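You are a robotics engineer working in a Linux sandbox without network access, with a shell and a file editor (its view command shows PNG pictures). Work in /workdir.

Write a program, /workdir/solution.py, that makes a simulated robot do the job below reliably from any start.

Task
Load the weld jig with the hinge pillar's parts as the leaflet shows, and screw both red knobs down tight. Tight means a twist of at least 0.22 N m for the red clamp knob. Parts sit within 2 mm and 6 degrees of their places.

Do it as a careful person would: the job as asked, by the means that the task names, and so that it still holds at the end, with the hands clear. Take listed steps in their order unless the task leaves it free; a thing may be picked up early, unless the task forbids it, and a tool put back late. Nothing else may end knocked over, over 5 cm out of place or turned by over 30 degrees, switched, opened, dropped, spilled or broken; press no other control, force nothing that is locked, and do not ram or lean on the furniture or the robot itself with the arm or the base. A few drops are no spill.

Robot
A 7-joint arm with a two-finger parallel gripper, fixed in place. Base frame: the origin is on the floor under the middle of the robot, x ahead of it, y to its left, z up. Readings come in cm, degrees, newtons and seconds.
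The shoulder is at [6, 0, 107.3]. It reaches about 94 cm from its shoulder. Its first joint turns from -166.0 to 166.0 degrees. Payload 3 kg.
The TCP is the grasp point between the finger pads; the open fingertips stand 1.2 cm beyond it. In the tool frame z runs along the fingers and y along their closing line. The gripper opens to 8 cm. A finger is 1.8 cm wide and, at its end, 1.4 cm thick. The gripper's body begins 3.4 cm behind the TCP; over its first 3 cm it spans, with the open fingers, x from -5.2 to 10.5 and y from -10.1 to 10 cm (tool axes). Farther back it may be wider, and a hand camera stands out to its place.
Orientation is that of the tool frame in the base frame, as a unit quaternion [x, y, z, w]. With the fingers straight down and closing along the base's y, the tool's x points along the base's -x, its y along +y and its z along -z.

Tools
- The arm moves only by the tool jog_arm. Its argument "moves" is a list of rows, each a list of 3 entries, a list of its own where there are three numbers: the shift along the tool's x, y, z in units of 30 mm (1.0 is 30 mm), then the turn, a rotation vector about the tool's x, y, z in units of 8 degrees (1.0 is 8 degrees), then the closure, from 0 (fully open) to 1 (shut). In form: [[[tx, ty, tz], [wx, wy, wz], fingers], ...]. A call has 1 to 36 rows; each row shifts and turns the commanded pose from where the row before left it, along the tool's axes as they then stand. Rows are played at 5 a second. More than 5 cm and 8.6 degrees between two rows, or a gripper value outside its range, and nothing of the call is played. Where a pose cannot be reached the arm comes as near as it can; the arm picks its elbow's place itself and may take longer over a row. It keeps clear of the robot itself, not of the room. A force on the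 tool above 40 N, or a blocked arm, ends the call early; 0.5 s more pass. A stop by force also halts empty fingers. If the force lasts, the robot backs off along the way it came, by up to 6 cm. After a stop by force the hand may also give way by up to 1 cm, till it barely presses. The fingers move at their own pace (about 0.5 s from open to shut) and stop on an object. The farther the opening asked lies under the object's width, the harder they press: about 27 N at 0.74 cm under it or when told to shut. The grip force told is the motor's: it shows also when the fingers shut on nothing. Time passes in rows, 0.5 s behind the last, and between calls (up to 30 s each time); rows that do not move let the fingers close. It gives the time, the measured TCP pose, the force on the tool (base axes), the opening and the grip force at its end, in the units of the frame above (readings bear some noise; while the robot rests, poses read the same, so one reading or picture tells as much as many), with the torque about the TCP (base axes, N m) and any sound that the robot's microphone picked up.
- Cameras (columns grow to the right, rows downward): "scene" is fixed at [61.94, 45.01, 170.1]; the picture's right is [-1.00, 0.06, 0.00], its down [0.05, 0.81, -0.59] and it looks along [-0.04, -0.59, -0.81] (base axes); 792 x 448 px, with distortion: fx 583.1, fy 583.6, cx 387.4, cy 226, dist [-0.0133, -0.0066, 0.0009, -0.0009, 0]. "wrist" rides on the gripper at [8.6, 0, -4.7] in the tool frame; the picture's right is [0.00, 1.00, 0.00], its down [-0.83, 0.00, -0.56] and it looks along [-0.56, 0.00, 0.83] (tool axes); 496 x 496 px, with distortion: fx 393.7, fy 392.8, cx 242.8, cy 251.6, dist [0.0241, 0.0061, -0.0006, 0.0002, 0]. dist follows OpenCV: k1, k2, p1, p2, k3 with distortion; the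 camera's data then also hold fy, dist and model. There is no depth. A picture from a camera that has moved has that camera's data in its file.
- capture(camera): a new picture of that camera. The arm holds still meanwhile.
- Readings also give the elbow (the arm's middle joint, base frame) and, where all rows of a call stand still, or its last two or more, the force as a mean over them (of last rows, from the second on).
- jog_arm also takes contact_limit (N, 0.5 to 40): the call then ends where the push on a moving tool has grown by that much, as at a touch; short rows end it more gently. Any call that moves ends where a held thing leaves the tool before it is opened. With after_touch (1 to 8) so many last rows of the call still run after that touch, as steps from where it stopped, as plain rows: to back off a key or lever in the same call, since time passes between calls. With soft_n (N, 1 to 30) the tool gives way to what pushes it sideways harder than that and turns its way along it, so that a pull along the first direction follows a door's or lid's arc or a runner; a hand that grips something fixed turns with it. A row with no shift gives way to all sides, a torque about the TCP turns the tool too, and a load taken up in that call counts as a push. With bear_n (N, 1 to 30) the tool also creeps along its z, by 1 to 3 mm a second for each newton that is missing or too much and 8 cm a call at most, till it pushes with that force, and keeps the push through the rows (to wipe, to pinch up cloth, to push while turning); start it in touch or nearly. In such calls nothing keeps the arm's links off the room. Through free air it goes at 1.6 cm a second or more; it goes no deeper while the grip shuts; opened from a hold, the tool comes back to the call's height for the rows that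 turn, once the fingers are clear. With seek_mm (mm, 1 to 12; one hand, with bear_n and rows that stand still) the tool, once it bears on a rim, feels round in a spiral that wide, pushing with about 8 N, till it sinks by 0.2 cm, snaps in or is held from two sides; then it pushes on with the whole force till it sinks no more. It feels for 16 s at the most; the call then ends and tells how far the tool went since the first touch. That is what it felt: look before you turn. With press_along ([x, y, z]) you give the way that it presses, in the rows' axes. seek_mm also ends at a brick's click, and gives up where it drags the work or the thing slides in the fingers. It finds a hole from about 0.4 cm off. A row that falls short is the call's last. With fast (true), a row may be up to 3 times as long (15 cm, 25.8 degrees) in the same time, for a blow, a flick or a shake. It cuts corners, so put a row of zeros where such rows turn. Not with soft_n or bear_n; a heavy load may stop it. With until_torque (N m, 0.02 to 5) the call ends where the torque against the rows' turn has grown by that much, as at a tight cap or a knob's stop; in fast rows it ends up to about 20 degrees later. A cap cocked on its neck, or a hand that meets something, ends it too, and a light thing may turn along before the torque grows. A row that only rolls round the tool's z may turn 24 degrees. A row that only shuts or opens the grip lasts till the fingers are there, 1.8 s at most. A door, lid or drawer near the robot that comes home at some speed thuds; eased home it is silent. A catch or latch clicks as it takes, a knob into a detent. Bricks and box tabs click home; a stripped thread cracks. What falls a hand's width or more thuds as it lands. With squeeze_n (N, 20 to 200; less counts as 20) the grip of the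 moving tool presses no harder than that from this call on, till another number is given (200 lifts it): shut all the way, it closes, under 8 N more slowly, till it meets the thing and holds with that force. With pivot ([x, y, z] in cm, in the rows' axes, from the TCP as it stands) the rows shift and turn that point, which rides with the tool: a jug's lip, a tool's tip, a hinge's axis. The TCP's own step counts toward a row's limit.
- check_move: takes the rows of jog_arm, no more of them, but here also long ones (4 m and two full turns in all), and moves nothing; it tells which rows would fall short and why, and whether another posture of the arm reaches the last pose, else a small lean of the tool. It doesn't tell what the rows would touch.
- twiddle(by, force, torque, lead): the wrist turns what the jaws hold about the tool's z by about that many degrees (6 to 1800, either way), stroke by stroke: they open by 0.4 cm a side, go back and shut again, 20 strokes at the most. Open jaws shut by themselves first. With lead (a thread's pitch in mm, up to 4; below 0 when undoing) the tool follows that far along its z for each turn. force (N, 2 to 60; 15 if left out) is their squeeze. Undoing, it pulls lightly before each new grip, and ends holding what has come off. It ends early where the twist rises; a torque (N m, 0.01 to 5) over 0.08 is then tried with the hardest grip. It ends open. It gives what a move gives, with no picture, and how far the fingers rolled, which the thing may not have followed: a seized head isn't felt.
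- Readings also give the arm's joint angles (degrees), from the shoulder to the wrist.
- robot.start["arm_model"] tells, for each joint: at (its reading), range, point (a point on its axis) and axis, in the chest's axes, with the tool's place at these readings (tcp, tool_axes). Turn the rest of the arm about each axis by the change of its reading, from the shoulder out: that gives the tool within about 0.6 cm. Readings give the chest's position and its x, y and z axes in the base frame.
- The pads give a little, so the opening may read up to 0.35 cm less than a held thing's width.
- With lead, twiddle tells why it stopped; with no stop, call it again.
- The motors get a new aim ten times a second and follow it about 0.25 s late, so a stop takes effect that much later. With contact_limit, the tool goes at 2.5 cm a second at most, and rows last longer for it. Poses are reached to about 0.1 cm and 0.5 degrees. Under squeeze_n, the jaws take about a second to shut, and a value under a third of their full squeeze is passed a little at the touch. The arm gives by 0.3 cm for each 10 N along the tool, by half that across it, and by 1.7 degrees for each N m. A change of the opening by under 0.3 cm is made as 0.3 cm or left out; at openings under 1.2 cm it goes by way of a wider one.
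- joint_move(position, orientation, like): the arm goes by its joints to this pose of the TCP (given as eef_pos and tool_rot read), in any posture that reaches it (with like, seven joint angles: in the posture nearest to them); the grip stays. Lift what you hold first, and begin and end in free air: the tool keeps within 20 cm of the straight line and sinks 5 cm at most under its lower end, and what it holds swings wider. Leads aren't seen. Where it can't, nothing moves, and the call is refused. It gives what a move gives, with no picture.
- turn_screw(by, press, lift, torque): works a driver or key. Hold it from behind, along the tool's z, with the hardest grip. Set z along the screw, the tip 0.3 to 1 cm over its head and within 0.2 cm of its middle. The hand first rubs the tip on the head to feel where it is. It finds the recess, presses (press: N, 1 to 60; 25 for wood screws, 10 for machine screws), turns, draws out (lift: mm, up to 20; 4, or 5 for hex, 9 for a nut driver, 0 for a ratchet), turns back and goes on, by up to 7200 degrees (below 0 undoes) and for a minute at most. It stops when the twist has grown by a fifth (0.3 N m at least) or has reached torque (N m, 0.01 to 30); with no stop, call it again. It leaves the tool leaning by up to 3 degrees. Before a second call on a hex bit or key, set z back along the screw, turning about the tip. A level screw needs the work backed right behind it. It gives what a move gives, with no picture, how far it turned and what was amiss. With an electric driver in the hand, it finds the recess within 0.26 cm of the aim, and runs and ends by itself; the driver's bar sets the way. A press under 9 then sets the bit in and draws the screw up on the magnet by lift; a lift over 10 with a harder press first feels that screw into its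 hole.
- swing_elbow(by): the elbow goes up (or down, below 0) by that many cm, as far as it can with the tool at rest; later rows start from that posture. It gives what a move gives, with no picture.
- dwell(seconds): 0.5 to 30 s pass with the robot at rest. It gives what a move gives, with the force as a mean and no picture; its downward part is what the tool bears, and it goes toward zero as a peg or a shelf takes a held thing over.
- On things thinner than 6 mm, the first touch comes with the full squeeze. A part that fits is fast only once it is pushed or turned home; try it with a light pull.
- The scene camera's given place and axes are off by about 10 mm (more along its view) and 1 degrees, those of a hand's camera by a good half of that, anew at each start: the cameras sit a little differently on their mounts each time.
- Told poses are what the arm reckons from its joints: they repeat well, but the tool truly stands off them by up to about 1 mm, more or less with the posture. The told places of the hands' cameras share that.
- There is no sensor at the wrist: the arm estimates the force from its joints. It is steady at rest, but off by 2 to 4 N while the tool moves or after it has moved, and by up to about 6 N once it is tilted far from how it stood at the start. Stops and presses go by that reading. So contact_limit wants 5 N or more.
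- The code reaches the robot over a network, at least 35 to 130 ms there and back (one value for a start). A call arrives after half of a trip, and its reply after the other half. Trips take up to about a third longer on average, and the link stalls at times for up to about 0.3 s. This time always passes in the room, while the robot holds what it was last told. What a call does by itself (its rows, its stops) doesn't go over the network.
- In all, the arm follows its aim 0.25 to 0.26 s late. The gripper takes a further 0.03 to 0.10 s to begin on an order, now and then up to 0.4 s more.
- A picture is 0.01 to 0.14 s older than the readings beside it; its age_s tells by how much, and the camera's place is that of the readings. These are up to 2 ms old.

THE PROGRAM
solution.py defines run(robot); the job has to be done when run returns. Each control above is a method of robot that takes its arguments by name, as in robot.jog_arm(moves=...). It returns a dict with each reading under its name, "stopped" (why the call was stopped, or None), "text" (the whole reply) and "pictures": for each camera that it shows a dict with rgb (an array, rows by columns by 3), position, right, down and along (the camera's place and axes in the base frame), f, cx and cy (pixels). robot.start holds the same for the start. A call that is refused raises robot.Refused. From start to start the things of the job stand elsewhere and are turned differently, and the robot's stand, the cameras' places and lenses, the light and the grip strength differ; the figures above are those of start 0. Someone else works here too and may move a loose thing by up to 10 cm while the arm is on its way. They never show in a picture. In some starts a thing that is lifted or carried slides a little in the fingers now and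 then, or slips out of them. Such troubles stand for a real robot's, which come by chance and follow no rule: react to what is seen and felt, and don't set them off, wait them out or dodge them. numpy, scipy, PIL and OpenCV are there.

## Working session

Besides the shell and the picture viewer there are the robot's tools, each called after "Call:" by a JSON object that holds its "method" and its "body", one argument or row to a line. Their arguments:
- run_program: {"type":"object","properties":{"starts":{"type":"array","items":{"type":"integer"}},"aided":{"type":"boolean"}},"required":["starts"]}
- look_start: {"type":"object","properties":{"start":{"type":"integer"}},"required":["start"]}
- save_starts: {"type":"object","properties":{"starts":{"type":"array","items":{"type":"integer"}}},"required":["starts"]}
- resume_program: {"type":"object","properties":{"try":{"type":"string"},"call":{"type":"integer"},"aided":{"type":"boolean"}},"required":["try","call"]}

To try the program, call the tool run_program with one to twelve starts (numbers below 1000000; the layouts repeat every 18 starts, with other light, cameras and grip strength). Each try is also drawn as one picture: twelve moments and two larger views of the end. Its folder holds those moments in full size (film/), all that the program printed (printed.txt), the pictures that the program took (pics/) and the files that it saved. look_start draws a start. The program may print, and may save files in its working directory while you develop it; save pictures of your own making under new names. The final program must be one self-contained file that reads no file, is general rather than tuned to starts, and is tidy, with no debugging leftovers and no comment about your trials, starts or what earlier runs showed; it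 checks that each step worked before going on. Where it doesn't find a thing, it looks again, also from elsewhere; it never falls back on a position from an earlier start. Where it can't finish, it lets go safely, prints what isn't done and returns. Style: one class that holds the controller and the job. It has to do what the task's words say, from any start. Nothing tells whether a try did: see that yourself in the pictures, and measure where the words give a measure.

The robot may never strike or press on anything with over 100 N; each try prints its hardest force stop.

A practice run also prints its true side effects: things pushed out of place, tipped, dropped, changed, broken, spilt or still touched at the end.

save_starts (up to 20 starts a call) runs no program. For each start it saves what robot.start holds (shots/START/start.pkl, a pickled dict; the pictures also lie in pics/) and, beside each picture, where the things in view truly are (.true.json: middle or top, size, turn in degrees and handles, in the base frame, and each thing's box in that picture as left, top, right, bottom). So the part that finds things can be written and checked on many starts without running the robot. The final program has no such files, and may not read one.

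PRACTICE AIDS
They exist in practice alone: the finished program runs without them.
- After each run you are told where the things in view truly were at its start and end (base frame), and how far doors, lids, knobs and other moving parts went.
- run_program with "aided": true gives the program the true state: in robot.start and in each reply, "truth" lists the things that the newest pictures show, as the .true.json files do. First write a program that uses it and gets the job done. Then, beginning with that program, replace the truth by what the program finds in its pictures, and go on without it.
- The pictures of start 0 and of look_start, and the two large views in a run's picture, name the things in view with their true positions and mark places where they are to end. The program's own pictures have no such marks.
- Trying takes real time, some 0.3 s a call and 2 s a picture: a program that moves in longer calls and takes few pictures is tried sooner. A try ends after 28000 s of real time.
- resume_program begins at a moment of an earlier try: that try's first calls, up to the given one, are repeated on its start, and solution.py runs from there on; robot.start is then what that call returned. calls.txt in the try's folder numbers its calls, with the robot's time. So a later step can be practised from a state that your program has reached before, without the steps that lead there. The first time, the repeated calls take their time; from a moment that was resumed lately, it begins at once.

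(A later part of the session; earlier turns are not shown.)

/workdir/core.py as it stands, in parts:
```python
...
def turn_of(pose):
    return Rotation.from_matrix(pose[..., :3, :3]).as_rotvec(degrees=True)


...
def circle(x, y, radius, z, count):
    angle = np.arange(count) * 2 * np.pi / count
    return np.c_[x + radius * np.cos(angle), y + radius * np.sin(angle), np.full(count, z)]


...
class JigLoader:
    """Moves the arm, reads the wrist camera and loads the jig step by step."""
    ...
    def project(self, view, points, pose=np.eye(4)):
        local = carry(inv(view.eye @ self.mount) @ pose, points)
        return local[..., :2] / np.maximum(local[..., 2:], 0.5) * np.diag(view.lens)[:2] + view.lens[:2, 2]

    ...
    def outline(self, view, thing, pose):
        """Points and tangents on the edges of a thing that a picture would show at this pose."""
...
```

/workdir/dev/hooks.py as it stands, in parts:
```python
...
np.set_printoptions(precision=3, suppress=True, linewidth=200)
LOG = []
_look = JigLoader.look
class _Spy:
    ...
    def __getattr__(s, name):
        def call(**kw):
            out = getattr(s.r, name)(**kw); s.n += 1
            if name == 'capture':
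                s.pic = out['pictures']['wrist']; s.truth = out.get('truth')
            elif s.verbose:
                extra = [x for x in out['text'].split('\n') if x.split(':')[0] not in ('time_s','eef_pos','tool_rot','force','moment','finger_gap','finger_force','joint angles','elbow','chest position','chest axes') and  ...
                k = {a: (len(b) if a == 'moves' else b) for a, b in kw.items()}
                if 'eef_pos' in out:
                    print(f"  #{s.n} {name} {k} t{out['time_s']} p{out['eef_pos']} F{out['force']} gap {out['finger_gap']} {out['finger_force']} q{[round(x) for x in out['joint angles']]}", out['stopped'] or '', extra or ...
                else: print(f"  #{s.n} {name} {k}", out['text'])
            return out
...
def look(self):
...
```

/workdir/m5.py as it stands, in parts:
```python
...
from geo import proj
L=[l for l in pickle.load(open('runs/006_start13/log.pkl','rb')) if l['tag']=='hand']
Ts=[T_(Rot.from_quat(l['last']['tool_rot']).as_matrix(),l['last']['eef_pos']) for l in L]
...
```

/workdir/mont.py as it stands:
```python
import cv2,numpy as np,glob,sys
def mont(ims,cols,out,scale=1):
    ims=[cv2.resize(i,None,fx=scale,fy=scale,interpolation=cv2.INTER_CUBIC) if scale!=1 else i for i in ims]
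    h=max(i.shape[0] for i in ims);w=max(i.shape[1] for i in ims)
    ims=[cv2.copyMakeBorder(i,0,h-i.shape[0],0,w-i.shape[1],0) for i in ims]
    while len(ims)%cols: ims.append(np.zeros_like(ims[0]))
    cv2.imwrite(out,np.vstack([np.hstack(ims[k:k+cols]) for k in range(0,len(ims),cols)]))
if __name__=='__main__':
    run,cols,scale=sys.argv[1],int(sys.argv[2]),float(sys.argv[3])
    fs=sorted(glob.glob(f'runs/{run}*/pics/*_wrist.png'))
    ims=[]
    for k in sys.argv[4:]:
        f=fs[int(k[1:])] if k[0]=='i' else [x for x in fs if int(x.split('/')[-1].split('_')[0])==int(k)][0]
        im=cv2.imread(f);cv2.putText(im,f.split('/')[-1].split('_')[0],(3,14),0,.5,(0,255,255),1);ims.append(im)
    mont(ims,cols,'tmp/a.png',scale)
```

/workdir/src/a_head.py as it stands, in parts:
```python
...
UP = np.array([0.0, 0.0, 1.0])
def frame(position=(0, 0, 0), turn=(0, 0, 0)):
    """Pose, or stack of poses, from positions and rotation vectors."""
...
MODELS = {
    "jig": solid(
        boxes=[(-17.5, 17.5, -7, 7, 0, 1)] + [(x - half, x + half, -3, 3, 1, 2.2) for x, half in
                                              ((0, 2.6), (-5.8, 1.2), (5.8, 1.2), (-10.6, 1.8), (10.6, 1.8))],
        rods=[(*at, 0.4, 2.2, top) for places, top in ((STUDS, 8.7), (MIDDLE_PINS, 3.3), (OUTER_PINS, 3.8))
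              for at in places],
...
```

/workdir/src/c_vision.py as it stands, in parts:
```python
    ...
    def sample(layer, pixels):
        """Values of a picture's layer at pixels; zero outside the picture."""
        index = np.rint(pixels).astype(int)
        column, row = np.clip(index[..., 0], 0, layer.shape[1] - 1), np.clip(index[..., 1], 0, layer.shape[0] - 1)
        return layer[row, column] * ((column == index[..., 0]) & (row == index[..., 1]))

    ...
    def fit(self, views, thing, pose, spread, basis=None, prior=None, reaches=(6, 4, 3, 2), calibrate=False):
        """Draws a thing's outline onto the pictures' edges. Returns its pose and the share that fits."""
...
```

Call:
{"method": "run_program", "body": {
  "starts": [0,3,10],
  "aided": true
}}

```text
start 0: the program ran to its end; ended at 55 s after 30 calls; force stops 0; side effects: none; picture: runs/009_start0/film.png
truly, at the start (base frame, cm): long pillar channel middle [77.4, -5.3, 75.5], turned -45.0 degrees; black hinge plate middle [28.2, -42.1, 75.1], turned -29.0 degrees; brown bulkhead middle [91.8, 7.3, 75.3], turned -161.0 degrees; crush tube middle [42.7, -15.2, 76.1], turned 147.0 degrees; yellow clamp bridge middle [72.6, -28.9, 75.3], turned -64.0 degrees; black hinge plate middle [22.5, -60.0, 75.1], turned -51.0 degrees; brown bulkhead middle [83.9, 4.7, 75.3], turned -140.0 degrees; crush tube middle [36.6, -30.7, 76.1], turned -134.0 degrees; yellow clamp bridge middle [37.8, -50.5, 75.3], turned -161.0 degrees; round weld nut middle [39.2, -22.3, 74.6], turned 42.0 degrees; round weld nut middle [55.4, -4.8, 74.6], turned -27.0 degrees; round weld nut middle [54.8, -11.8, 74.6], turned -133.0 degrees; round weld nut middle [64.7, -5.3, 74.6], turned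 -152.0 degrees; short closing plate middle [15.0, -48.6, 75.3], turned 51.0 degrees; black saddle bracket middle [31.4, -54.6, 74.8], turned -131.0 degrees; red clamp knob middle [27.1, -31.4, 75.2], turned -173.0 degrees
truly, at the end (base frame, cm): long pillar channel middle [77.4, -5.3, 75.5], turned -45.0 degrees; black hinge plate middle [28.2, -42.1, 75.1], turned -29.0 degrees; brown bulkhead middle [91.8, 7.3, 75.3], turned -161.0 degrees; crush tube middle [42.7, -15.2, 76.1], turned 147.0 degrees; yellow clamp bridge middle [72.6, -28.9, 75.3], turned -64.0 degrees; black hinge plate middle [22.5, -60.0, 75.1], turned -51.0 degrees; brown bulkhead middle [83.9, 4.7, 75.3], turned -140.0 degrees; crush tube middle [36.6, -30.7, 76.1], turned -134.0 degrees; yellow clamp bridge middle [37.8, -50.5, 75.3], turned -161.0 degrees; round weld nut middle [39.2, -22.3, 74.6], turned 42.0 degrees; round weld nut middle [55.4, -4.8, 74.6], turned -27.0 degrees; round weld nut middle [54.8, -11.8, 74.6], turned -133.0 degrees; round weld nut middle [64.7, -5.3, 74.6], turned -152.0 degrees; short closing plate middle [15.0, -48.6, 75.3], turned 51.0 degrees; black saddle bracket middle [31.4, -54.6, 74.8], turned -131.0 degrees; red clamp knob middle [27.1, -31.4, 75.2], turned -173.0 degrees
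.82] F[-1.1, -0.3, -0.1] gap 8.0 0.1 q[22, -3, -12, 101, 0, 101, 0]  
  #2 look ['look_at', 'find_jig']
  #3 jog_arm {'moves': 13} t6.0 p[39.49, 33.54, 119.71] F[0.8, 1.1, -0.8] gap 8.0 0.1 q[38, -3, 7, 100, 0, 102, 0]  
  #4 look ['look_at', 'find_jig']
  #5 jog_arm {'moves': 20} t10.8 p[48.73, -20.14, 119.58] F[0.0, -0.4, -0.3] gap 8.0 0.0 q[5, -4, -30, 101, -1, 101, 1]  
  #6 look ['look_at', 'find_jig']
found True
[  57.658  -26.73    74.      -0.      -0.    -135.012] 0.938486138
  #7 jog_arm {'moves': 9} t13.9 p[57.02, -32.58, 124.86] F[-0.4, 0.3, -1.4] gap 8.0 0.1 q[-5, 16, -35, 74, 9, 97, -5]  
  #8 look ['look_at', 'run']
  #9 jog_arm {'moves': 13} t17.2 p[61.46, -28.86, 97.22] F[-0.7, 1.5, -0.4] gap 8.0 0.0 q[-10, 48, -28, 65, 16, 107, -9]  
  #10 look ['look_at', 'calibrate']
  #11 jog_arm {'moves': 10} t20.4 p[47.83, -29.43, 88.97] F[0.5, 0.3, -1.1] gap 8.0 0.0 q[4, 12, -38, 139, 16, 26, -11]  
  #12 look ['look_at', 'calibrate']
  #13 jog_arm {'moves': 16} t24.6 p[55.3, -27.2, 90.61] F[-1.7, -0.7, 0.1] gap 8.0 0.1 q[15, 23, -45, 122, 29, 46, 62]  
  #14 look ['look_at', 'calibrate']
  #15 jog_arm {'moves': 18} t29.3 p[65.18, -22.55, 87.83] F[1.3, 0.1, -2.1] gap 8.0 0.0 q[-5, 45, -24, 82, 21, 82, 2]  
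  #16 look ['look_at', 'calibrate']
  #17 jog_arm {'moves': 17} t33.7 p[58.9, -25.38, 90.57] F[-0.6, -0.5, -1.0] gap 8.0 0.1 q[-6, 21, -19, 118, 4, 44, -69]  
  #18 look ['look_at', 'calibrate']
  #19 jog_arm {'moves': 16} t38.0 p[57.74, -26.96, 93.78] F[-0.7, -0.3, -1.7] gap 8.0 0.0 q[-12, 12, -15, 130, -20, 24, -127]  
  #20 look ['look_at', 'calibrate']
cal True [  57.618  -26.423   73.901   -0.       0.    -134.928] [ 0.184  0.169 -0.882  0.096  0.078 -0.134] 3.852098166
  #21 jog_arm {'moves': 18} t43.0 p[87.56, 6.79, 109.13] F[-2.7, -1.6, -0.2] gap 8.0 0.2 q[9, 36, -2, 73, -25, 44, -132]  
  #22 look ['look_at', 'run']
  #23 jog_arm {'moves': 11} t46.0 p[71.84, -8.73, 109.18] F[0.0, 0.0, 0.0] gap 8.0 0.0 q[3, 8, -9, 114, -33, 33, -122]  
  #24 look ['look_at', 'run']
  #25 jog_arm {'moves': 11} t49.1 p[56.71, -24.1, 109.19] F[0.1, 0.8, 0.0] gap 8.0 0.1 q[-6, -9, -17, 134, -42, 32, -115]  
  #26 look ['look_at', 'run']
  #27 jog_arm {'moves': 11} t52.1 p[42.01, -39.69, 109.19] F[-0.1, 0.0, -2.0] gap 8.0 0.1 q[-18, -14, -26, 138, -47, 35, -110]  
  #28 look ['look_at', 'run']
  #29 jog_arm {'moves': 11} t55.1 p[27.48, -56.05, 109.19] F[-0.4, 0.8, -0.8] gap 8.0 0.1 q[-27, -3, -40, 127, -40, 32, -116]  
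  #30 look ['look_at', 'run']
4.543135011

start 3: the program ran to its end; ended at 50 s after 28 calls; force stops 0; side effects: none; picture: runs/009_start3/film.png
truly, at the start (base frame, cm): long pillar channel middle [26.7, 59.2, 75.5], turned 51.0 degrees; black hinge plate middle [79.2, -3.9, 75.1], turned 6.0 degrees; crush tube middle [50.0, 17.0, 76.1], turned 164.0 degrees; yellow clamp bridge middle [58.0, 54.9, 75.3], turned -110.0 degrees; black hinge plate middle [76.5, 28.9, 75.1], turned -30.0 degrees; brown bulkhead middle [10.4, 63.7, 75.3], turned -121.0 degrees; crush tube middle [40.8, 31.4, 76.1], turned 0.0 degrees; yellow clamp bridge middle [86.9, 31.9, 75.3], turned -133.0 degrees; round weld nut middle [37.8, 75.2, 74.6], turned 109.0 degrees; round weld nut middle [69.5, 40.8, 74.6], turned -146.0 degrees; round weld nut middle [41.7, 60.3, 74.6], turned 172.0 degrees; round weld nut middle [66.1, 43.0, 74.6], turned -129.0 degrees; short closing plate middle [69.4, 15.8, 75.3], turned 55.0 degrees; black saddle bracket middle [82.4, 8.4, 74.8], turned -116.0 degrees; red clamp knob middle [57.0, 8.7, 75.2], turned -163.0 degrees; red clamp knob middle [88.6, 21.9, 75.2], turned 87.0 degrees
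truly, at the end (base frame, cm): long pillar channel middle [26.7, 59.2, 75.5], turned 51.0 degrees; black hinge plate middle [79.2, -3.9, 75.1], turned 6.0 degrees; crush tube middle [50.0, 17.0, 76.1], turned 164.0 degrees; yellow clamp bridge middle [58.0, 54.9, 75.3], turned -110.0 degrees; black hinge plate middle [76.5, 28.9, 75.1], turned -30.0 degrees; brown bulkhead middle [10.4, 63.7, 75.3], turned -121.0 degrees; crush tube middle [40.8, 31.4, 76.1], turned 0.0 degrees; yellow clamp bridge middle [86.9, 31.9, 75.3], turned -133.0 degrees; round weld nut middle [69.5, 40.8, 74.6], turned -146.0 degrees; round weld nut middle [41.7, 60.3, 74.6], turned 172.0 degrees; round weld nut middle [66.1, 43.0, 74.6], turned -129.0 degrees; short closing plate middle [69.4, 15.8, 75.3], turned 55.0 degrees; black saddle bracket middle [82.4, 8.4, 74.8], turned -116.0 degrees; red clamp knob middle [57.0, 8.7, 75.2], turned -163.0 degrees; red clamp knob middle [88.6, 21.9, 75.2], turned 87.0 degrees
  #1 jog_arm {'moves': 13} t3.2 p[52.78, 8.29, 119.89] F[1.6, 0.1, 0.8] gap 7.99 0.0 q[29, -3, -19, 100, -1, 102, 1]  
  #2 look ['look_at', 'find_jig']
  #3 jog_arm {'moves': 13} t6.6 p[39.44, 33.56, 119.94] F[2.0, -0.9, 0.7] gap 7.99 0.1 q[44, -3, 1, 100, 0, 102, 0]  
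  #4 look ['look_at', 'find_jig']
found True
[ 50.587  39.168  74.      0.      0.    -44.667] 0.5892119029999999
  #5 jog_arm {'moves': 9} t9.4 p[52.28, 42.33, 124.96] F[0.5, -0.2, 1.2] gap 7.99 0.0 q[46, 19, -5, 66, 2, 100, -1]  
  #6 look ['look_at', 'run']
  #7 jog_arm {'moves': 12} t12.6 p[53.98, 42.2, 97.31] F[4.2, -1.2, 1.1] gap 7.99 0.0 q[43, 49, -3, 57, 2, 109, -1]  
  #8 look ['look_at', 'calibrate']
  #9 jog_arm {'moves': 10} t15.7 p[52.11, 30.89, 89.12] F[0.5, 0.6, 1.0] gap 7.99 0.0 q[40, 15, -6, 130, 3, 29, -2]  
  #10 look ['look_at', 'calibrate']
  #11 jog_arm {'moves': 16} t19.9 p[51.96, 37.8, 90.72] F[0.5, -0.3, 0.3] gap 7.99 0.0 q[53, 21, -15, 117, 14, 44, 72]  
  #12 look ['look_at', 'calibrate']
  #13 jog_arm {'moves': 18} t24.8 p[47.05, 46.34, 87.95] F[3.1, -1.4, 0.2] gap 7.99 0.2 q[46, 39, 1, 87, 5, 78, 11]  
  #14 look ['look_at', 'calibrate']
  #15 jog_arm {'moves': 17} t29.2 p[48.17, 39.78, 90.7] F[0.6, 0.3, 0.1] gap 7.99 0.0 q[36, 19, 8, 119, -10, 44, -60]  
  #16 look ['look_at', 'calibrate']
  #17 jog_arm {'moves': 16} t33.4 p[50.46, 39.1, 93.9] F[-0.3, 0.5, 1.0] gap 7.99 0.0 q[28, 13, 14, 128, -31, 27, -119]  
  #18 look ['look_at', 'calibrate']
cal True [ 51.273  39.876  73.894  -0.      0.    -44.994] [ 0.146  0.925 -1.281 -0.557 -0.135  0.357] 3.5269813099999996
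  #19 jog_arm {'moves': 18} t38.4 p[17.17, 70.35, 108.94] F[-0.4, 2.0, 1.0] gap 7.99 0.0 q[57, 18, 29, 102, -46, 40, -116]  
  #20 look ['look_at', 'run']
  #21 jog_arm {'moves': 11} t41.4 p[32.61, 55.05, 109.2] F[-2.1, 2.3, 1.8] gap 7.99 0.0 q[43, -1, 23, 125, -36, 30, -119]  
  #22 look ['look_at', 'run']
  #23 jog_arm {'moves': 11} t44.4 p[48.15, 40.25, 109.2] F[-1.6, 2.6, 1.6] gap 7.99 0.1 q[32, -5, 13, 131, -36, 30, -118]  
  #24 look ['look_at', 'run']
  #25 jog_arm {'moves': 11} t47.3 p[64.26, 25.73, 109.18] F[-0.9, 1.6, 0.9] gap 7.99 0.0 q[22, 4, 4, 120, -37, 32, -119]  
  #26 look ['look_at', 'run']
  #27 jog_arm {'moves': 11} t50.4 p[80.87, 10.47, 109.13] F[-0.4, 0.1, 0.5] gap 7.99 0.1 q[12, 24, -2, 92, -30, 39, -127]  
  #28 look ['look_at', 'run']
4.227908812

start 10: the program ran to its end; ended at 57 s after 30 calls; force stops 0; side effects: none; picture: runs/009_start10/film.png
truly, at the start (base frame, cm): long pillar channel middle [72.9, -13.9, 75.5], turned 124.0 degrees; black hinge plate middle [5.1, -61.8, 75.1], turned -145.0 degrees; brown bulkhead middle [88.7, 0.6, 75.3], turned 52.0 degrees; crush tube middle [49.8, -57.6, 76.1], turned -61.0 degrees; yellow clamp bridge middle [63.3, -42.1, 75.3], turned -12.0 degrees; black hinge plate middle [11.8, -69.9, 75.1], turned 45.0 degrees; brown bulkhead middle [93.5, -12.6, 75.3], turned 45.0 degrees; crush tube middle [39.8, -28.2, 76.1], turned 108.0 degrees; yellow clamp bridge middle [53.4, -49.4, 75.3], turned -31.0 degrees; round weld nut middle [59.2, -36.9, 74.6], turned 134.0 degrees; round weld nut middle [34.8, -23.4, 74.6], turned 143.0 degrees; round weld nut middle [27.9, -43.1, 74.6], turned -90.0 degrees; round weld nut middle [67.1, -34.3, 74.6], turned 104.0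 degrees; short closing plate middle [23.2, -56.6, 75.3], turned 22.0 degrees; black saddle bracket middle [38.0, -62.5, 74.8], turned -154.0 degrees; red clamp knob middle [46.7, -73.1, 75.2], turned -16.0 degrees
truly, at the end (base frame, cm): long pillar channel middle [72.9, -13.9, 75.5], turned 124.0 degrees; black hinge plate middle [5.1, -61.8, 75.1], turned -145.0 degrees; brown bulkhead middle [88.7, 0.6, 75.3], turned 52.0 degrees; crush tube middle [49.8, -57.6, 76.1], turned -61.0 degrees; black hinge plate middle [11.8, -69.9, 75.1], turned 45.0 degrees; crush tube middle [39.8, -28.2, 76.1], turned 108.0 degrees; yellow clamp bridge middle [53.4, -49.4, 75.3], turned -31.0 degrees; round weld nut middle [34.8, -23.4, 74.6], turned 143.0 degrees; round weld nut middle [27.9, -43.1, 74.6], turned -90.0 degrees; short closing plate middle [23.2, -56.6, 75.3], turned 22.0 degrees; black saddle bracket middle [38.0, -62.5, 74.8], turned -154.0 degrees; red clamp knob middle [46.7, -73.1, 75.2], turned -16.0 degrees; red clamp knob middle [34.3, -71.4, 75.2], turned -46.0 degrees
.6] gap 7.99 0.0 q[12, -3, -2, 101, 0, 101, 0]  
  #2 look ['look_at', 'find_jig']
  #3 jog_arm {'moves': 13} t6.5 p[39.43, 33.3, 119.83] F[-0.4, -0.3, -0.2] gap 7.99 0.0 q[28, -3, 16, 101, 1, 101, -1]  
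  #4 look ['look_at', 'find_jig']
  #5 jog_arm {'moves': 20} t11.4 p[48.83, -19.93, 119.79] F[0.2, 0.8, 0.5] gap 7.99 0.1 q[-5, -3, -19, 101, -1, 102, 1]  
  #6 look ['look_at', 'find_jig']
found True
[  50.542  -33.514   74.      -0.      -0.    -135.354] 0.6670403619999999
  #7 jog_arm {'moves': 10} t14.5 p[51.12, -37.31, 124.89] F[0.1, 0.1, 0.2] gap 7.99 0.1 q[-15, 10, -28, 80, 5, 95, -3]  
  #8 look ['look_at', 'run']
  #9 jog_arm {'moves': 12} t17.8 p[53.93, -36.25, 97.26] F[-0.1, 0.3, 0.8] gap 7.99 0.1 q[-20, 40, -25, 75, 12, 102, -8]  
  #10 look ['look_at', 'calibrate']
  #11 jog_arm {'moves': 10} t21.0 p[41.14, -35.33, 88.96] F[0.2, 0.1, 1.8] gap 7.99 0.0 q[-13, 9, -31, 142, 10, 25, -7]  
  #12 look ['look_at', 'calibrate']
  #13 jog_arm {'moves': 16} t25.3 p[48.79, -34.2, 90.54] F[-0.5, 1.1, 1.2] gap 7.99 0.0 q[-3, 18, -36, 126, 22, 42, 67]  
  #14 look ['look_at', 'calibrate']
  #15 jog_arm {'moves': 18} t30.0 p[57.91, -29.57, 87.76] F[-0.7, -0.6, 1.5] gap 7.99 0.1 q[-15, 37, -19, 94, 17, 76, 4]  
  #16 look ['look_at', 'calibrate']
  #17 jog_arm {'moves': 17} t34.6 p[51.19, -31.8, 90.62] F[0.8, 0.1, -0.5] gap 7.99 0.0 q[-21, 15, -14, 125, 0, 41, -67]  
  #18 look ['look_at', 'calibrate']
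  #19 jog_arm {'moves': 16} t38.9 p[50.75, -33.79, 93.77] F[-0.9, 0.4, -0.4] gap 7.99 0.1 q[-25, 9, -11, 134, -24, 24, -123]  
  #20 look ['look_at', 'calibrate']
cal True [  50.731  -33.552   74.049    0.       0.    -134.997] [ 0.567 -0.602  0.246 -0.728 -0.582 -0.511] 3.534832537
  #21 jog_arm {'moves': 18} t44.0 p[81.07, -0.3, 109.4] F[0.6, 0.5, -0.5] gap 7.99 0.0 q[-2, 23, 5, 94, -34, 39, -124]  
  #22 look ['look_at', 'run']
  #23 jog_arm {'moves': 11} t47.1 p[65.45, -15.54, 109.3] F[0.0, 0.8, 1.1] gap 7.99 0.0 q[-11, 0, -2, 125, -37, 31, -118]  
  #24 look ['look_at', 'run']
  #25 jog_arm {'moves': 11} t50.3 p[50.41, -30.89, 109.46] F[0.3, 0.7, -0.4] gap 7.99 0.0 q[-21, -12, -12, 137, -42, 33, -114]  
  #26 look ['look_at', 'run']
  #27 jog_arm {'moves': 11} t53.4 p[35.82, -46.83, 109.35] F[-0.4, 0.8, -0.5] gap 7.99 0.1 q[-32, -10, -23, 135, -45, 34, -112]  
  #28 look ['look_at', 'run']
  #29 jog_arm {'moves': 11} t56.4 p[21.05, -63.49, 109.37] F[0.6, 0.7, -0.7] gap 7.99 0.0 q[-41, 7, -34, 117, -29, 31, -125]  
  #30 look ['look_at', 'run']
4.300094781
```

```bash
cd /workdir; cat > rv.py <<'E'
"""offline replay helpers"""
import pickle,cv2,numpy as np,glob,sys,json,importlib
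import core
from core import *
from mont import mont
np.set_printoptions(precision=3, suppress=True, linewidth=200)
def six(T): return np.r_[T[:3, 3], turn_of(T)]
class R: pass
def load(run):
    d=glob.glob(f'/workdir/runs/{run}')[0] if '_' in run else glob.glob(f'/workdir/runs/{run}*')[0]
    L=pickle.load(open(d+'/log.pkl','rb'))
    fs=sorted(glob.glob(d+'/pics/*_wrist.png'),key=lambda f:int(f.split('/')[-1].split('_')[0]))
    fs=fs[-len(L):] if len(fs)>=len(L) else fs
    for l,f in zip(L,fs): l['file']=f
    return L
def job(l):
    r=R();r.start=pickle.load(open('/workdir/shots/13/start.pkl','rb'))
    j=JigLoader(r);j.camera=l['camera'];j.mount=l['mount'].copy();j.bench=l['bench'];j.state=l['state']
    j.things=[SimpleNamespace(kind=t['kind'],pose=t['pose'].copy(),seat=t['pose'] if t['seat'] else None,held=t['held']) for t in l['things']]
    j.jig=j.things[0] if j.things else None
    return j
def view(j,l):
    pic=dict(l['pic'],rgb=cv2.imread(l['file'])[...,::-1].copy());j.state=l['state']
    j.robot.capture=lambda camera:{'pictures':{'wrist':pic}}
    v=j.look();v.n=l['n'];return v
def draw(j,v,things,scale=1,gamma=.8,label=None):
    im=np.clip(v.image[...,::-1],0,255);im=(255*(im/255.)**gamma).astype('u1');im=cv2.resize(im,None,fx=scale,fy=scale,interpolation=cv2.INTER_CUBIC)
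    for t in things:
        P,_=j.outline(v,t,t.pose)
        for q in (j.project(v,P,t.pose)+.5)*scale-.5: cv2.circle(im,(int(q[0]*16),int(q[1]*16)),12,(255,0,255),-1,cv2.LINE_AA,4)
    cv2.putText(im,label or str(v.n),(3,14),0,.5,(0,255,255),1)
    return im
if __name__=='__main__':
    # rv.py RUN cols scale [call numbers]  (overlay of the believed things)
    L=load(sys.argv[1]);ns=[int(a) for a in sys.argv[4:]];ims=[]
    for i,l in enumerate(L):
        if ns and l['n'] not in ns: continue
        j=job(l);v=view(j,l);ims.append(draw(j,v,j.things,float(sys.argv[3]),label=f"{l['n']} {l['tag'][0]}"))
    mont(ims,int(sys.argv[2]),'/workdir/tmp/a.png')
E
ls runs/009_start0/pics | head; python3 - <<'E'
from rv import *
ims=[]
for s in (0,3,10):
    L=load(f'009_start{s}')
    for l in [L[-12]]+L[-5:]:
        j=job(l);ims.append(draw(j,view(j,l),j.things,.66))
mont(ims,6,'tmp/a.png')
E
sed -i 's/^LOG = \[\]/LOG = []\n_out = open("verbose.txt", "w", buffering=1)\n_print = print\ndef print(*a, **k):\n    _print(*a, file=_out, **k)\n    if not str(a[0]).startswith("  "): _print(*a, **k)/' dev/hooks.py
```

```text
000_scene.json
000_scene.png
000_wrist.json
000_wrist.png
002_wrist.json
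002_wrist.png
005_wrist.json
005_wrist.png
007_wrist.json
007_wrist.png
```

View /workdir/tmp/a.png

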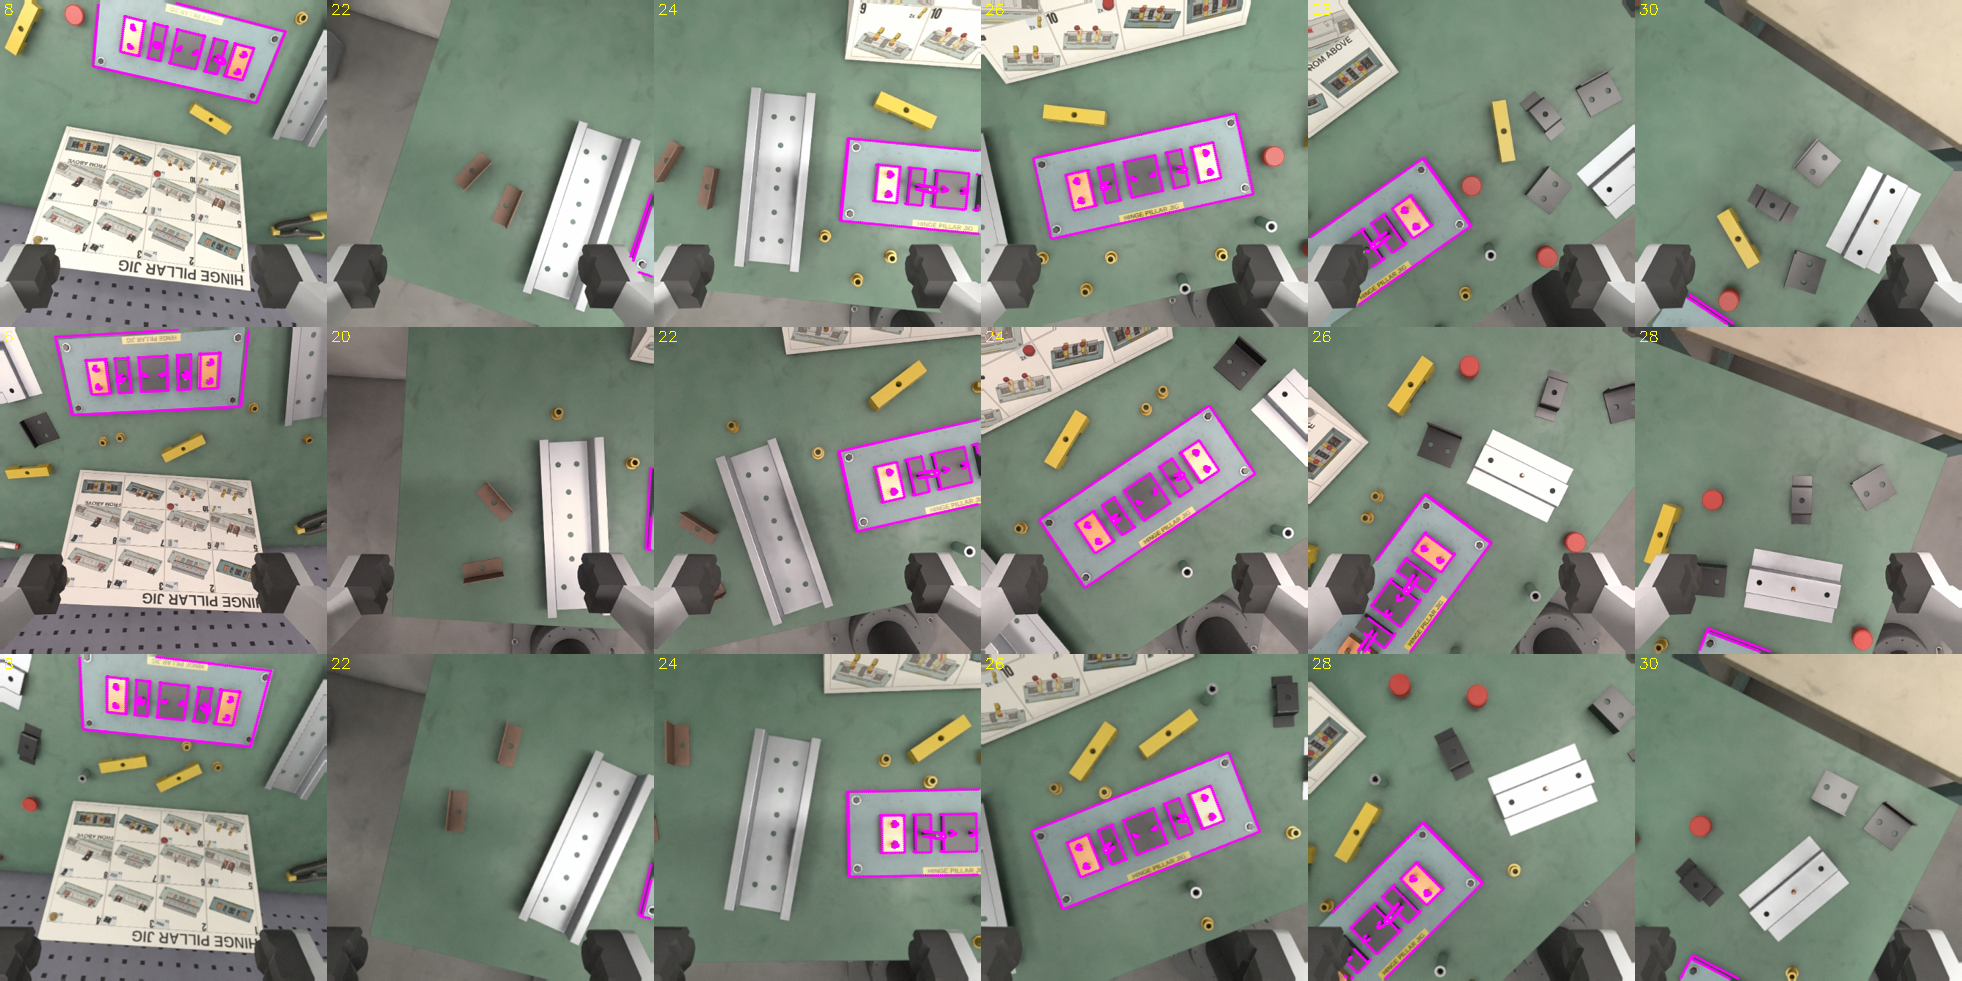

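```bash
cd /workdir; cat >> rv.py <<'E'
E
python3 - <<'E'
import re
s=open('rv.py').read()
s=s.replace("if __name__","""NAMES={'long pillar channel':'channel','black hinge plate':'hinge plate','brown bulkhead':'bulkhead','crush tube':'tube','yellow clamp bridge':'bridge','round weld nut':'nut','short closing plate':'closing plate','black saddle bracket':'saddle','red clamp knob':'knob'}
def truths(l,bench):
    t=l['truth'] or []
    if isinstance(t,dict): t=t.get('things') or sum([x if isinstance(x,list) else x.get('things',[]) for x in t.values()],[])
    out=[]
    for x in t:
        if x['name'] in NAMES:
            k=NAMES[x['name']];p=frame(x['centre'],x['yaw']*UP)@frame(-MODELS[k].middle*[1,1,0]);p[2,3]=x['foot_top_z'][0]-74+bench
            out.append(SimpleNamespace(kind=k,pose=p,seat=None,raw=x))
    return out
if __name__""")
open('rv.py','w').write(s)
E
python3 - <<'E'
from rv import *
import collections
D=collections.defaultdict(list)
for s in (0,3,10):
    L=load(f'009_start{s}')
    for l in L[-5:]:
        j=job(l);v=view(j,l)
        g=v.red<-0.08;r0,b0=np.median(v.red[g]),np.median(v.blue[g])
        print(s,l['n'],'bench',r0.round(2),b0.round(2),np.percentile(v.red[g],[5,95]))
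        for t in truths(l,j.bench):
            p,sh=j.fit([v],t,t.pose,(1,1,0,0,0,5*(MODELS[t.kind].folds<24)))
            px=j.project(v,MODELS[t.kind].body,p)
            if sh>0 and (px>0).all() and (px[:,0]<495).all() and (px[:,1]<370).all():
                D[t.kind].append(np.r_[s,sh,(p-t.pose)[:2,3],turn_of(inv(t.pose)@p)[2],np.percentile(j.sample(v.red,px),[15,50,85]),np.percentile(j.sample(v.blue,px),[15,50,85]),np.median(j.sample(v.light,px))])
for k,d in D.items(): print(k);print(np.array(d).round(2))
E
```

```text
0 22 bench -0.21 -0.18 [-0.241 -0.141]
0 24 bench -0.19 -0.17 [-0.242 -0.105]
0 26 bench -0.18 -0.17 [-0.232 -0.104]
0 28 bench -0.18 -0.17 [-0.237 -0.121]
0 30 bench -0.19 -0.17 [-0.248 -0.134]
3 20 bench -0.16 -0.16 [-0.195 -0.107]
3 22 bench -0.15 -0.16 [-0.195 -0.105]
3 24 bench -0.14 -0.15 [-0.183 -0.089]
3 26 bench -0.14 -0.15 [-0.2   -0.091]
3 28 bench -0.15 -0.15 [-0.198 -0.098]
10 22 bench -0.21 -0.18 [-0.247 -0.142]
10 24 bench -0.2 -0.17 [-0.248 -0.108]
10 26 bench -0.19 -0.17 [-0.238 -0.108]
10 28 bench -0.19 -0.17 [-0.249 -0.131]
10 30 bench -0.2 -0.17 [-0.254 -0.142]
bulkhead
[[ 0.    0.72 -0.01  0.03  0.27  0.15  0.17  0.27 -0.18 -0.16 -0.15 85.48]
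 [ 0.    0.75 -0.05  0.08  0.03  0.19  0.27  0.3  -0.22 -0.17 -0.15 72.83]
 [ 0.    0.7  -0.06  0.05  0.52  0.19  0.26  0.27 -0.22 -0.21 -0.17 66.77]
 [ 0.    0.72 -0.06  0.13  0.29  0.18  0.25  0.26 -0.21 -0.19 -0.16 60.95]
 [ 3.    0.73  0.03 -0.12 -0.03  0.21  0.28  0.32 -0.16 -0.15 -0.14 75.46]
 [ 3.    0.7  -0.01 -0.06 -0.    0.12  0.28  0.3  -0.21 -0.18 -0.15 42.32]
 [10.    0.77  0.19  0.13 -0.07  0.21  0.24  0.27 -0.19 -0.17 -0.15 59.47]
 [10.    0.77  0.2   0.1  -0.47  0.21  0.24  0.27 -0.18 -0.17 -0.17 77.27]
 [10.    0.79  0.24  0.18 -0.49  0.27  0.29  0.3  -0.24 -0.21 -0.19 56.96]]
bridge
[[  0.     0.76  -0.04  -0.01   0.17   0.11   0.12   0.13  -0.94  -0.9   -0.88 187.58]
 [  0.     0.74   0.     0.04   0.12   0.16   0.17   0.17  -1.04  -0.96  -0.87 167.75]
 [  0.     0.67  -0.06   0.04   0.15   0.13   0.14   0.15  -0.77  -0.62  -0.6  169.88]
 [  3.     0.74   0.07  -0.05  -0.02   0.21   0.23   0.23  -0.99  -0.96  -0.91 151.32]
 [  3.     0.79   0.06   0.01  -0.23   0.23   0.23   0.24  -0.98  -0.96  -0.93 158.69]
 [  3.     0.78  -0.03  -0.02  -0.4    0.22   0.23   0.24  -1.07  -1.05  -0.95 155.  ]
 [  3.     0.82  -0.01   0.08  -0.34   0.19   0.23   0.24  -1.1   -1.08  -0.87 153.55]
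 [ 10.     0.81   0.16   0.01   0.01   0.18   0.18   0.18  -1.06  -1.    -0.92 153.77]
 [ 10.     0.71   0.21   0.06   0.1    0.18   0.18   0.18  -1.03  -1.01  -0.98 143.11]
 [ 10.     0.64   0.19   0.02   0.51   0.16   0.17   0.17  -0.99  -0.95  -0.87 149.06]
 [ 10.     0.74   0.23   0.03   0.4    0.17   0.18   0.19  -1.08  -1.07  -0.99 141.74]]
nut
[[  0.     0.77  -0.13   0.1   -0.     0.14   0.16   0.19  -0.65  -0.57  -0.54 162.66]
 [  3.     0.75   0.04  -0.1   -0.     0.2    0.23   0.28  -0.73  -0.59  -0.52  93.74]
 [  3.     0.76   0.14  -0.16  -0.     0.18   0.22   0.27  -0.72  -0.56  -0.49 139.61]
 [  3.     0.71  -0.01  -0.07   0.     0.2    0.24   0.29  -0.73  -0.62  -0.54  84.83]
 [  3.     0.82   0.14  -0.11   0.     0.21   0.22   0.24  -0.6   -0.56  -0.53 142.39]
 [  3.     0.76   0.1   -0.05   0.     0.19   0.22   0.25  -0.66  -0.58  -0.53 127.59]
 [  3.     0.71   0.05  -0.    -0.     0.2    0.23   0.27  -0.72  -0.59  -0.55 101.7 ]
 [  3.     0.75   0.07   0.01   0.     0.19   0.23   0.25  -0.65  -0.58  -0.52 134.2 ]
 [  3.     0.74   0.08   0.04   0.     0.18   0.22   0.29  -0.72  -0.58  -0.52 107.46]
 [  3.     0.76   0.06   0.07  -0.     0.19   0.23   0.27  -0.72  -0.58  -0.53 105.48]
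 [ 10.     0.77   0.2    0.01   0.     0.13   0.15   0.18  -0.67  -0.59  -0.52 156.53]
 [ 10.     0.77   0.24   0.05   0.     0.15   0.17   0.2   -0.67  -0.6   -0.55 128.13]
 [ 10.     0.84   0.3    0.08  -0.     0.16   0.17   0.19  -0.63  -0.6   -0.59 133.35]
 [ 10.     0.79   0.07   0.02   0.     0.02   0.04   0.11  -0.64  -0.41  -0.36 180.52]
 [ 10.     0.79   0.32   0.11   0.     0.14   0.18   0.21  -0.69  -0.62  -0.55  94.89]
 [ 10.     0.81   0.1    0.06   0.     0.09   0.12   0.17  -0.62  -0.55  -0.5  168.18]]
tube
[[  0.     0.87  -0.12   0.04  -0.    -0.01  -0.01  -0.    -0.01  -0.01  -0.   239.59]
 [  3.     0.89   0.01  -0.09  -0.    -0.    -0.     0.    -0.02  -0.02  -0.01 235.24]
 [  3.     0.86  -0.    -0.07  -0.    -0.     0.     0.    -0.01  -0.01  -0.01 236.2 ]
 [ 10.     0.64   0.27  -0.01   0.    -0.01  -0.01  -0.    -0.04  -0.04  -0.03 128.99]
 [ 10.     0.74   0.13   0.05   0.    -0.     0.     0.01  -0.02  -0.02  -0.01 199.52]
 [ 10.     0.6    0.27  -0.03   0.    -0.01  -0.     0.    -0.04  -0.04  -0.03 124.5 ]]
hinge plate
[[  0.     0.68  -0.     0.07  -0.24  -0.07   0.02   0.03  -0.1   -0.03  -0.03 107.84]
 [  0.     0.76  -0.04   0.01  -0.08   0.01   0.03   0.04  -0.04  -0.02  -0.02 114.13]
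 [  0.     0.79  -0.02   0.05  -0.58   0.01   0.03   0.03  -0.03  -0.02  -0.02 128.33]
 [  3.     0.81   0.01  -0.11   0.14   0.06   0.07   0.09  -0.01   0.     0.01  43.99]
 [  3.     0.86   0.02  -0.07   0.05   0.06   0.08   0.09  -0.01  -0.01  -0.    50.41]
 [  3.     0.7    0.02  -0.05   0.61   0.04   0.07   0.07  -0.03  -0.02  -0.01 126.35]
 [ 10.     0.72   0.11  -0.05  -0.62  -0.18  -0.07   0.03  -0.17  -0.09  -0.03  67.65]
 [ 10.     0.71   0.09  -0.01  -0.21   0.01   0.02   0.02  -0.04  -0.04  -0.03  98.52]
 [ 10.     0.75   0.18  -0.01  -0.32  -0.     0.02   0.02  -0.04  -0.03  -0.02 145.09]]
saddle
[[  0.     0.75  -0.1   -0.03   0.91   0.03   0.03   0.03  -0.03  -0.02  -0.02 103.67]
 [  0.     0.7   -0.08   0.06   0.66   0.02   0.03   0.03  -0.02  -0.02  -0.01  75.47]
 [  3.     0.73   0.06  -0.11   1.12   0.07   0.08   0.08  -0.    -0.     0.   113.45]
 [  3.     0.79   0.02  -0.03   0.32   0.07   0.08   0.09  -0.01  -0.     0.    78.52]
 [ 10.     0.77   0.22   0.02   0.47  -0.04   0.02   0.03  -0.06  -0.03  -0.02  48.18]
 [ 10.     0.82   0.26   0.01   0.59   0.01   0.02   0.03  -0.03  -0.02  -0.01  51.42]]
closing plate
[[  3.     0.93  -0.    -0.02   0.19  -0.     0.01   0.07  -0.07  -0.01  -0.   240.42]
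 [ 10.     0.84   0.18   0.     0.21  -0.     0.     0.07  -0.08  -0.     0.   238.62]]
knob
[[  3.     0.94  -0.01  -0.05  -0.     0.84   0.85   0.87  -0.07  -0.06  -0.05 132.59]
 [  3.     0.8    0.06  -0.08   0.     1.     1.01   1.03  -0.08  -0.08  -0.07 111.73]
 [  3.     0.7    0.07   0.02  -0.     1.04   1.06   1.07  -0.09  -0.09  -0.08 105.03]
 [ 10.     0.69   0.27  -0.11  -0.     1.05   1.07   1.09  -0.13  -0.12  -0.11  94.69]]
channel
[[ 10.     0.9    0.2    0.06   0.02  -0.01  -0.     0.    -0.01  -0.01   0.   138.64]]
```

```bash
cd /workdir; python3 - <<'E'
from rv import *
for s in (0,3,10):
    L=load(f'009_start{s}')
    j=job(L[-1]);print(s,six(j.jig.pose),six(j.mount))
    for l in L[-14:]:
        v=view(j,l)
        p,sh=j.fit([v],j.jig,j.jig.pose,(1,1,1,0,0,2))
        p2,sh2=j.fit([v],j.jig,j.jig.pose,(1,1,1,2,2,2))
        if sh>.3: print(l['n'],l['tag'][1][:5],round(sh,2),(p-j.jig.pose)[:3,3],turn_of(inv(j.jig.pose)@p)[2].round(2),round(sh2,2),(p2-j.jig.pose)[:3,3],turn_of(p2@inv(j.jig.pose)), 'tool-vs-read',six(inv(j.tool)@v.tool))
E
```

```text
0 [  57.618  -26.423   73.901   -0.       0.    -134.928] [ 0.184  0.169 -0.882  0.096  0.078 -0.134]
6 find_ 0.67 [ 0.033 -0.019 -0.147] 0.05 0.67 [ 0.018 -0.005 -0.121] [0.474 0.403 0.065] tool-vs-read [-0.003  0.043  0.004  0.035  0.032 -0.024]
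8 run 0.71 [-0.001 -0.033 -0.124] 0.02 0.71 [-0.011 -0.026 -0.111] [0.235 0.265 0.025] tool-vs-read [-0.025  0.013 -0.018  0.039 -0.012 -0.064]
10 calib 0.78 [-0.005 -0.004 -0.024] 0.0 0.78 [-0.024 -0.022 -0.028] [ 0.176 -0.124 -0.018] tool-vs-read [-0.014  0.001  0.023 -0.056  0.005  0.038]
12 calib 0.75 [-0.01   0.012  0.01 ] 0.09 0.76 [-0.024  0.025  0.031] [0.201 0.052 0.132] tool-vs-read [ 0.021  0.01  -0.024 -0.065  0.084 -0.07 ]
14 calib 0.74 [0.002 0.017 0.044] 0.13 0.76 [-0.01   0.037  0.065] [0.354 0.314 0.097] tool-vs-read [ 0.066 -0.053 -0.006  0.03  -0.039 -0.046]
16 calib 0.76 [-0.008  0.006 -0.01 ] -0.04 0.77 [-0.02   0.011  0.008] [ 0.117  0.242 -0.074] tool-vs-read [ 0.024  0.039  0.012 -0.042  0.056  0.054]
18 calib 0.78 [ 0.023  0.018 -0.035] -0.04 0.79 [ 0.03   0.033 -0.073] [ 0.177 -0.018 -0.044] tool-vs-read [-0.079 -0.004  0.022 -0.019 -0.074  0.001]
20 calib 0.78 [-0.006  0.     0.001] -0.03 0.78 [-0.005 -0.001  0.001] [-0.038 -0.076 -0.036] tool-vs-read [-0.064 -0.121 -0.028 -0.03  -0.129  0.015]
22 run 0.93 [-0.162 -0.237 -0.148] -0.05 0.94 [-0.209 -0.287  0.027] [-0.626  0.639 -0.006] tool-vs-read [ 0.032 -0.146 -0.027  0.002 -0.096 -0.074]
24 run 0.81 [-0.131 -0.139 -0.237] 0.12 0.82 [-0.162 -0.168 -0.131] [-0.769  0.859  0.128] tool-vs-read [-0.032 -0.145 -0.019 -0.031 -0.115 -0.027]
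26 run 0.74 [-0.041 -0.028 -0.059] 0.0 0.75 [-0.048 -0.022 -0.063] [0.189 0.169 0.002] tool-vs-read [-0.013 -0.126 -0.042 -0.12  -0.192 -0.027]
28 run 0.85 [ 0.064  0.084 -0.261] -0.13 0.85 [ 0.065  0.084 -0.255] [ 0.03  -0.034 -0.132] tool-vs-read [-0.061 -0.083 -0.022 -0.084 -0.108 -0.023]
30 run 0.89 [ 0.1    0.099 -0.104] -0.35 0.9 [0.136 0.136 0.003] [ 0.513 -0.32  -0.247] tool-vs-read [-0.065 -0.058 -0.041 -0.088 -0.072 -0.036]
3 [ 51.273  39.876  73.894  -0.      0.    -44.994] [ 0.146  0.925 -1.281 -0.557 -0.135  0.357]
2 find_ 0.76 [ 0.089  0.196 -0.107] -0.04 0.76 [ 0.072  0.181 -0.061] [0.035 0.214 0.033] tool-vs-read [ 0.011 -0.036 -0.025  0.088  0.018 -0.083]
4 find_ 0.68 [ 0.084  0.055 -0.084] -0.0 0.68 [ 0.075  0.051 -0.068] [-0.304  0.129 -0.049] tool-vs-read [ 0.081 -0.021  0.033  0.043  0.061 -0.039]
6 run 0.7 [ 0.075  0.033 -0.2  ] 0.09 0.7 [ 0.067  0.025 -0.192] [-0.192  0.21   0.096] tool-vs-read [ 0.052 -0.036 -0.008  0.095  0.008 -0.036]
8 calib 0.78 [-0.002  0.012 -0.049] 0.08 0.78 [-0.     0.018 -0.048] [ 0.047 -0.088  0.084] tool-vs-read [ 0.033 -0.033  0.036  0.072 -0.061 -0.047]
10 calib 0.76 [-0.013 -0.003  0.036] 0.01 0.76 [-0.032 -0.019  0.067] [-0.042  0.194  0.069] tool-vs-read [ 0.054 -0.038 -0.037  0.026  0.029 -0.043]
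12 calib 0.75 [-0.017 -0.001 -0.013] -0.07 0.76 [-0.008 -0.017 -0.088] [-0.318 -0.083 -0.091] tool-vs-read [-0.015  0.045 -0.013 -0.058  0.091  0.024]
14 calib 0.72 [ 0.003 -0.     0.027] 0.01 0.75 [-0.008 -0.015  0.093] [-0.331 -0.139 -0.035] tool-vs-read [ 0.06  -0.014 -0.045  0.033 -0.024  0.005]
16 calib 0.74 [-0.001 -0.008  0.003] -0.03 0.74 [-0.011 -0.006 -0.018] [-0.084  0.216 -0.027] tool-vs-read [ 0.124  0.053  0.013  0.091  0.063 -0.013]
18 calib 0.74 [ 0.014 -0.007 -0.035] 0.01 0.75 [ 0.025 -0.01  -0.03 ] [ 0.213  0.059 -0.054] tool-vs-read [0.11  0.166 0.025 0.108 0.138 0.003]
20 run 0.94 [ 0.129 -0.095 -0.011] 0.03 0.94 [ 0.152 -0.127  0.039] [-0.261 -0.248  0.043] tool-vs-read [ 0.036  0.194 -0.025  0.037  0.201 -0.09 ]
22 run 0.82 [ 0.124 -0.132 -0.321] 0.06 0.82 [ 0.141 -0.164 -0.243] [-0.881 -0.6    0.045] tool-vs-read [ 0.056  0.167  0.03   0.035  0.262 -0.068]
24 run 0.77 [-0.007  0.029 -0.135] -0.01 0.77 [-0.003  0.02  -0.134] [ 0.069  0.162 -0.021] tool-vs-read [ 0.079  0.144  0.025  0.067  0.149 -0.026]
26 run 0.81 [-0.063  0.144 -0.078] -0.07 0.83 [-0.092  0.186 -0.101] [ 0.651  0.398 -0.12 ] tool-vs-read [ 0.112  0.133  0.031  0.062  0.186 -0.001]
28 run 0.85 [-0.077  0.21  -0.043] -0.15 0.86 [-0.126  0.233  0.047] [ 0.296  0.463 -0.06 ] tool-vs-read [ 0.128  0.097  0.041  0.223  0.131 -0.032]
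10 [  50.731  -33.552   74.049    0.       0.    -134.997] [ 0.567 -0.602  0.246 -0.728 -0.582 -0.511]
6 find_ 0.66 [ 0.027 -0.058 -0.102] 0.04 0.67 [ 0.017 -0.043 -0.084] [ 0.339  0.495 -0.004] tool-vs-read [ 0.038  0.063 -0.016  0.025 -0.079  0.073]
8 run 0.69 [-0.015 -0.002 -0.139] 0.0 0.69 [-0.023  0.005 -0.127] [ 0.145  0.199 -0.   ] tool-vs-read [ 0.038  0.08   0.007 -0.008 -0.083 -0.021]
10 calib 0.77 [ 0.006  0.008 -0.034] 0.04 0.76 [-0.008 -0.003 -0.037] [ 0.135 -0.078  0.055] tool-vs-read [ 0.089  0.068 -0.013 -0.05   0.     0.04 ]
12 calib 0.73 [-0.002  0.009  0.015] 0.01 0.74 [-0.02   0.029  0.05 ] [ 0.195 -0.044  0.103] tool-vs-read [ 0.037  0.079  0.022  0.056 -0.04   0.005]
14 calib 0.7 [-0.006 -0.012 -0.024] -0.01 0.71 [-0.014 -0.014 -0.032] [ 0.092  0.161 -0.039] tool-vs-read [ 0.198  0.055  0.048 -0.016  0.029  0.087]
16 calib 0.7 [ 0.001 -0.001 -0.007] -0.01 0.72 [-0.009  0.008  0.017] [ 0.09   0.249 -0.054] tool-vs-read [ 0.106  0.084 -0.007 -0.131 -0.068  0.14 ]
18 calib 0.77 [-0.032 -0.025  0.04 ] -0.02 0.77 [-0.023 -0.016  0.018] [ 0.134  0.005 -0.002] tool-vs-read [ 0.028 -0.065  0.009  0.091 -0.021  0.135]
20 calib 0.74 [-0.001  0.004  0.009] -0.01 0.76 [ 0.01  -0.009  0.009] [-0.158 -0.392 -0.045] tool-vs-read [ 0.131 -0.101  0.027 -0.027  0.012  0.124]
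22 run 0.91 [-0.141 -0.069 -0.162] -0.2 0.92 [-0.199 -0.138 -0.02 ] [-0.735  0.552 -0.057] tool-vs-read [ 0.19  -0.12   0.096 -0.015  0.079  0.036]
24 run 0.81 [-0.085 -0.065 -0.243] 0.13 0.81 [-0.107 -0.098 -0.175] [-0.731  0.604  0.168] tool-vs-read [ 0.175 -0.117  0.048 -0.092 -0.042  0.051]
26 run 0.72 [ 0.019  0.019 -0.07 ] 0.05 0.72 [ 0.017  0.009 -0.076] [ 0.036 -0.165  0.027] tool-vs-read [ 0.13  -0.141  0.042  0.016  0.016  0.017]
28 run 0.83 [ 0.073  0.053 -0.066] -0.02 0.83 [ 0.109  0.076 -0.086] [ 0.217 -0.515 -0.056] tool-vs-read [ 0.13  -0.124 -0.     0.058 -0.025  0.067]
30 run 0.83 [ 0.123  0.072 -0.069] -0.12 0.83 [0.152 0.132 0.009] [ 0.473 -0.284 -0.016] tool-vs-read [ 0.084 -0.146 -0.016  0.063 -0.005 -0.026]
```

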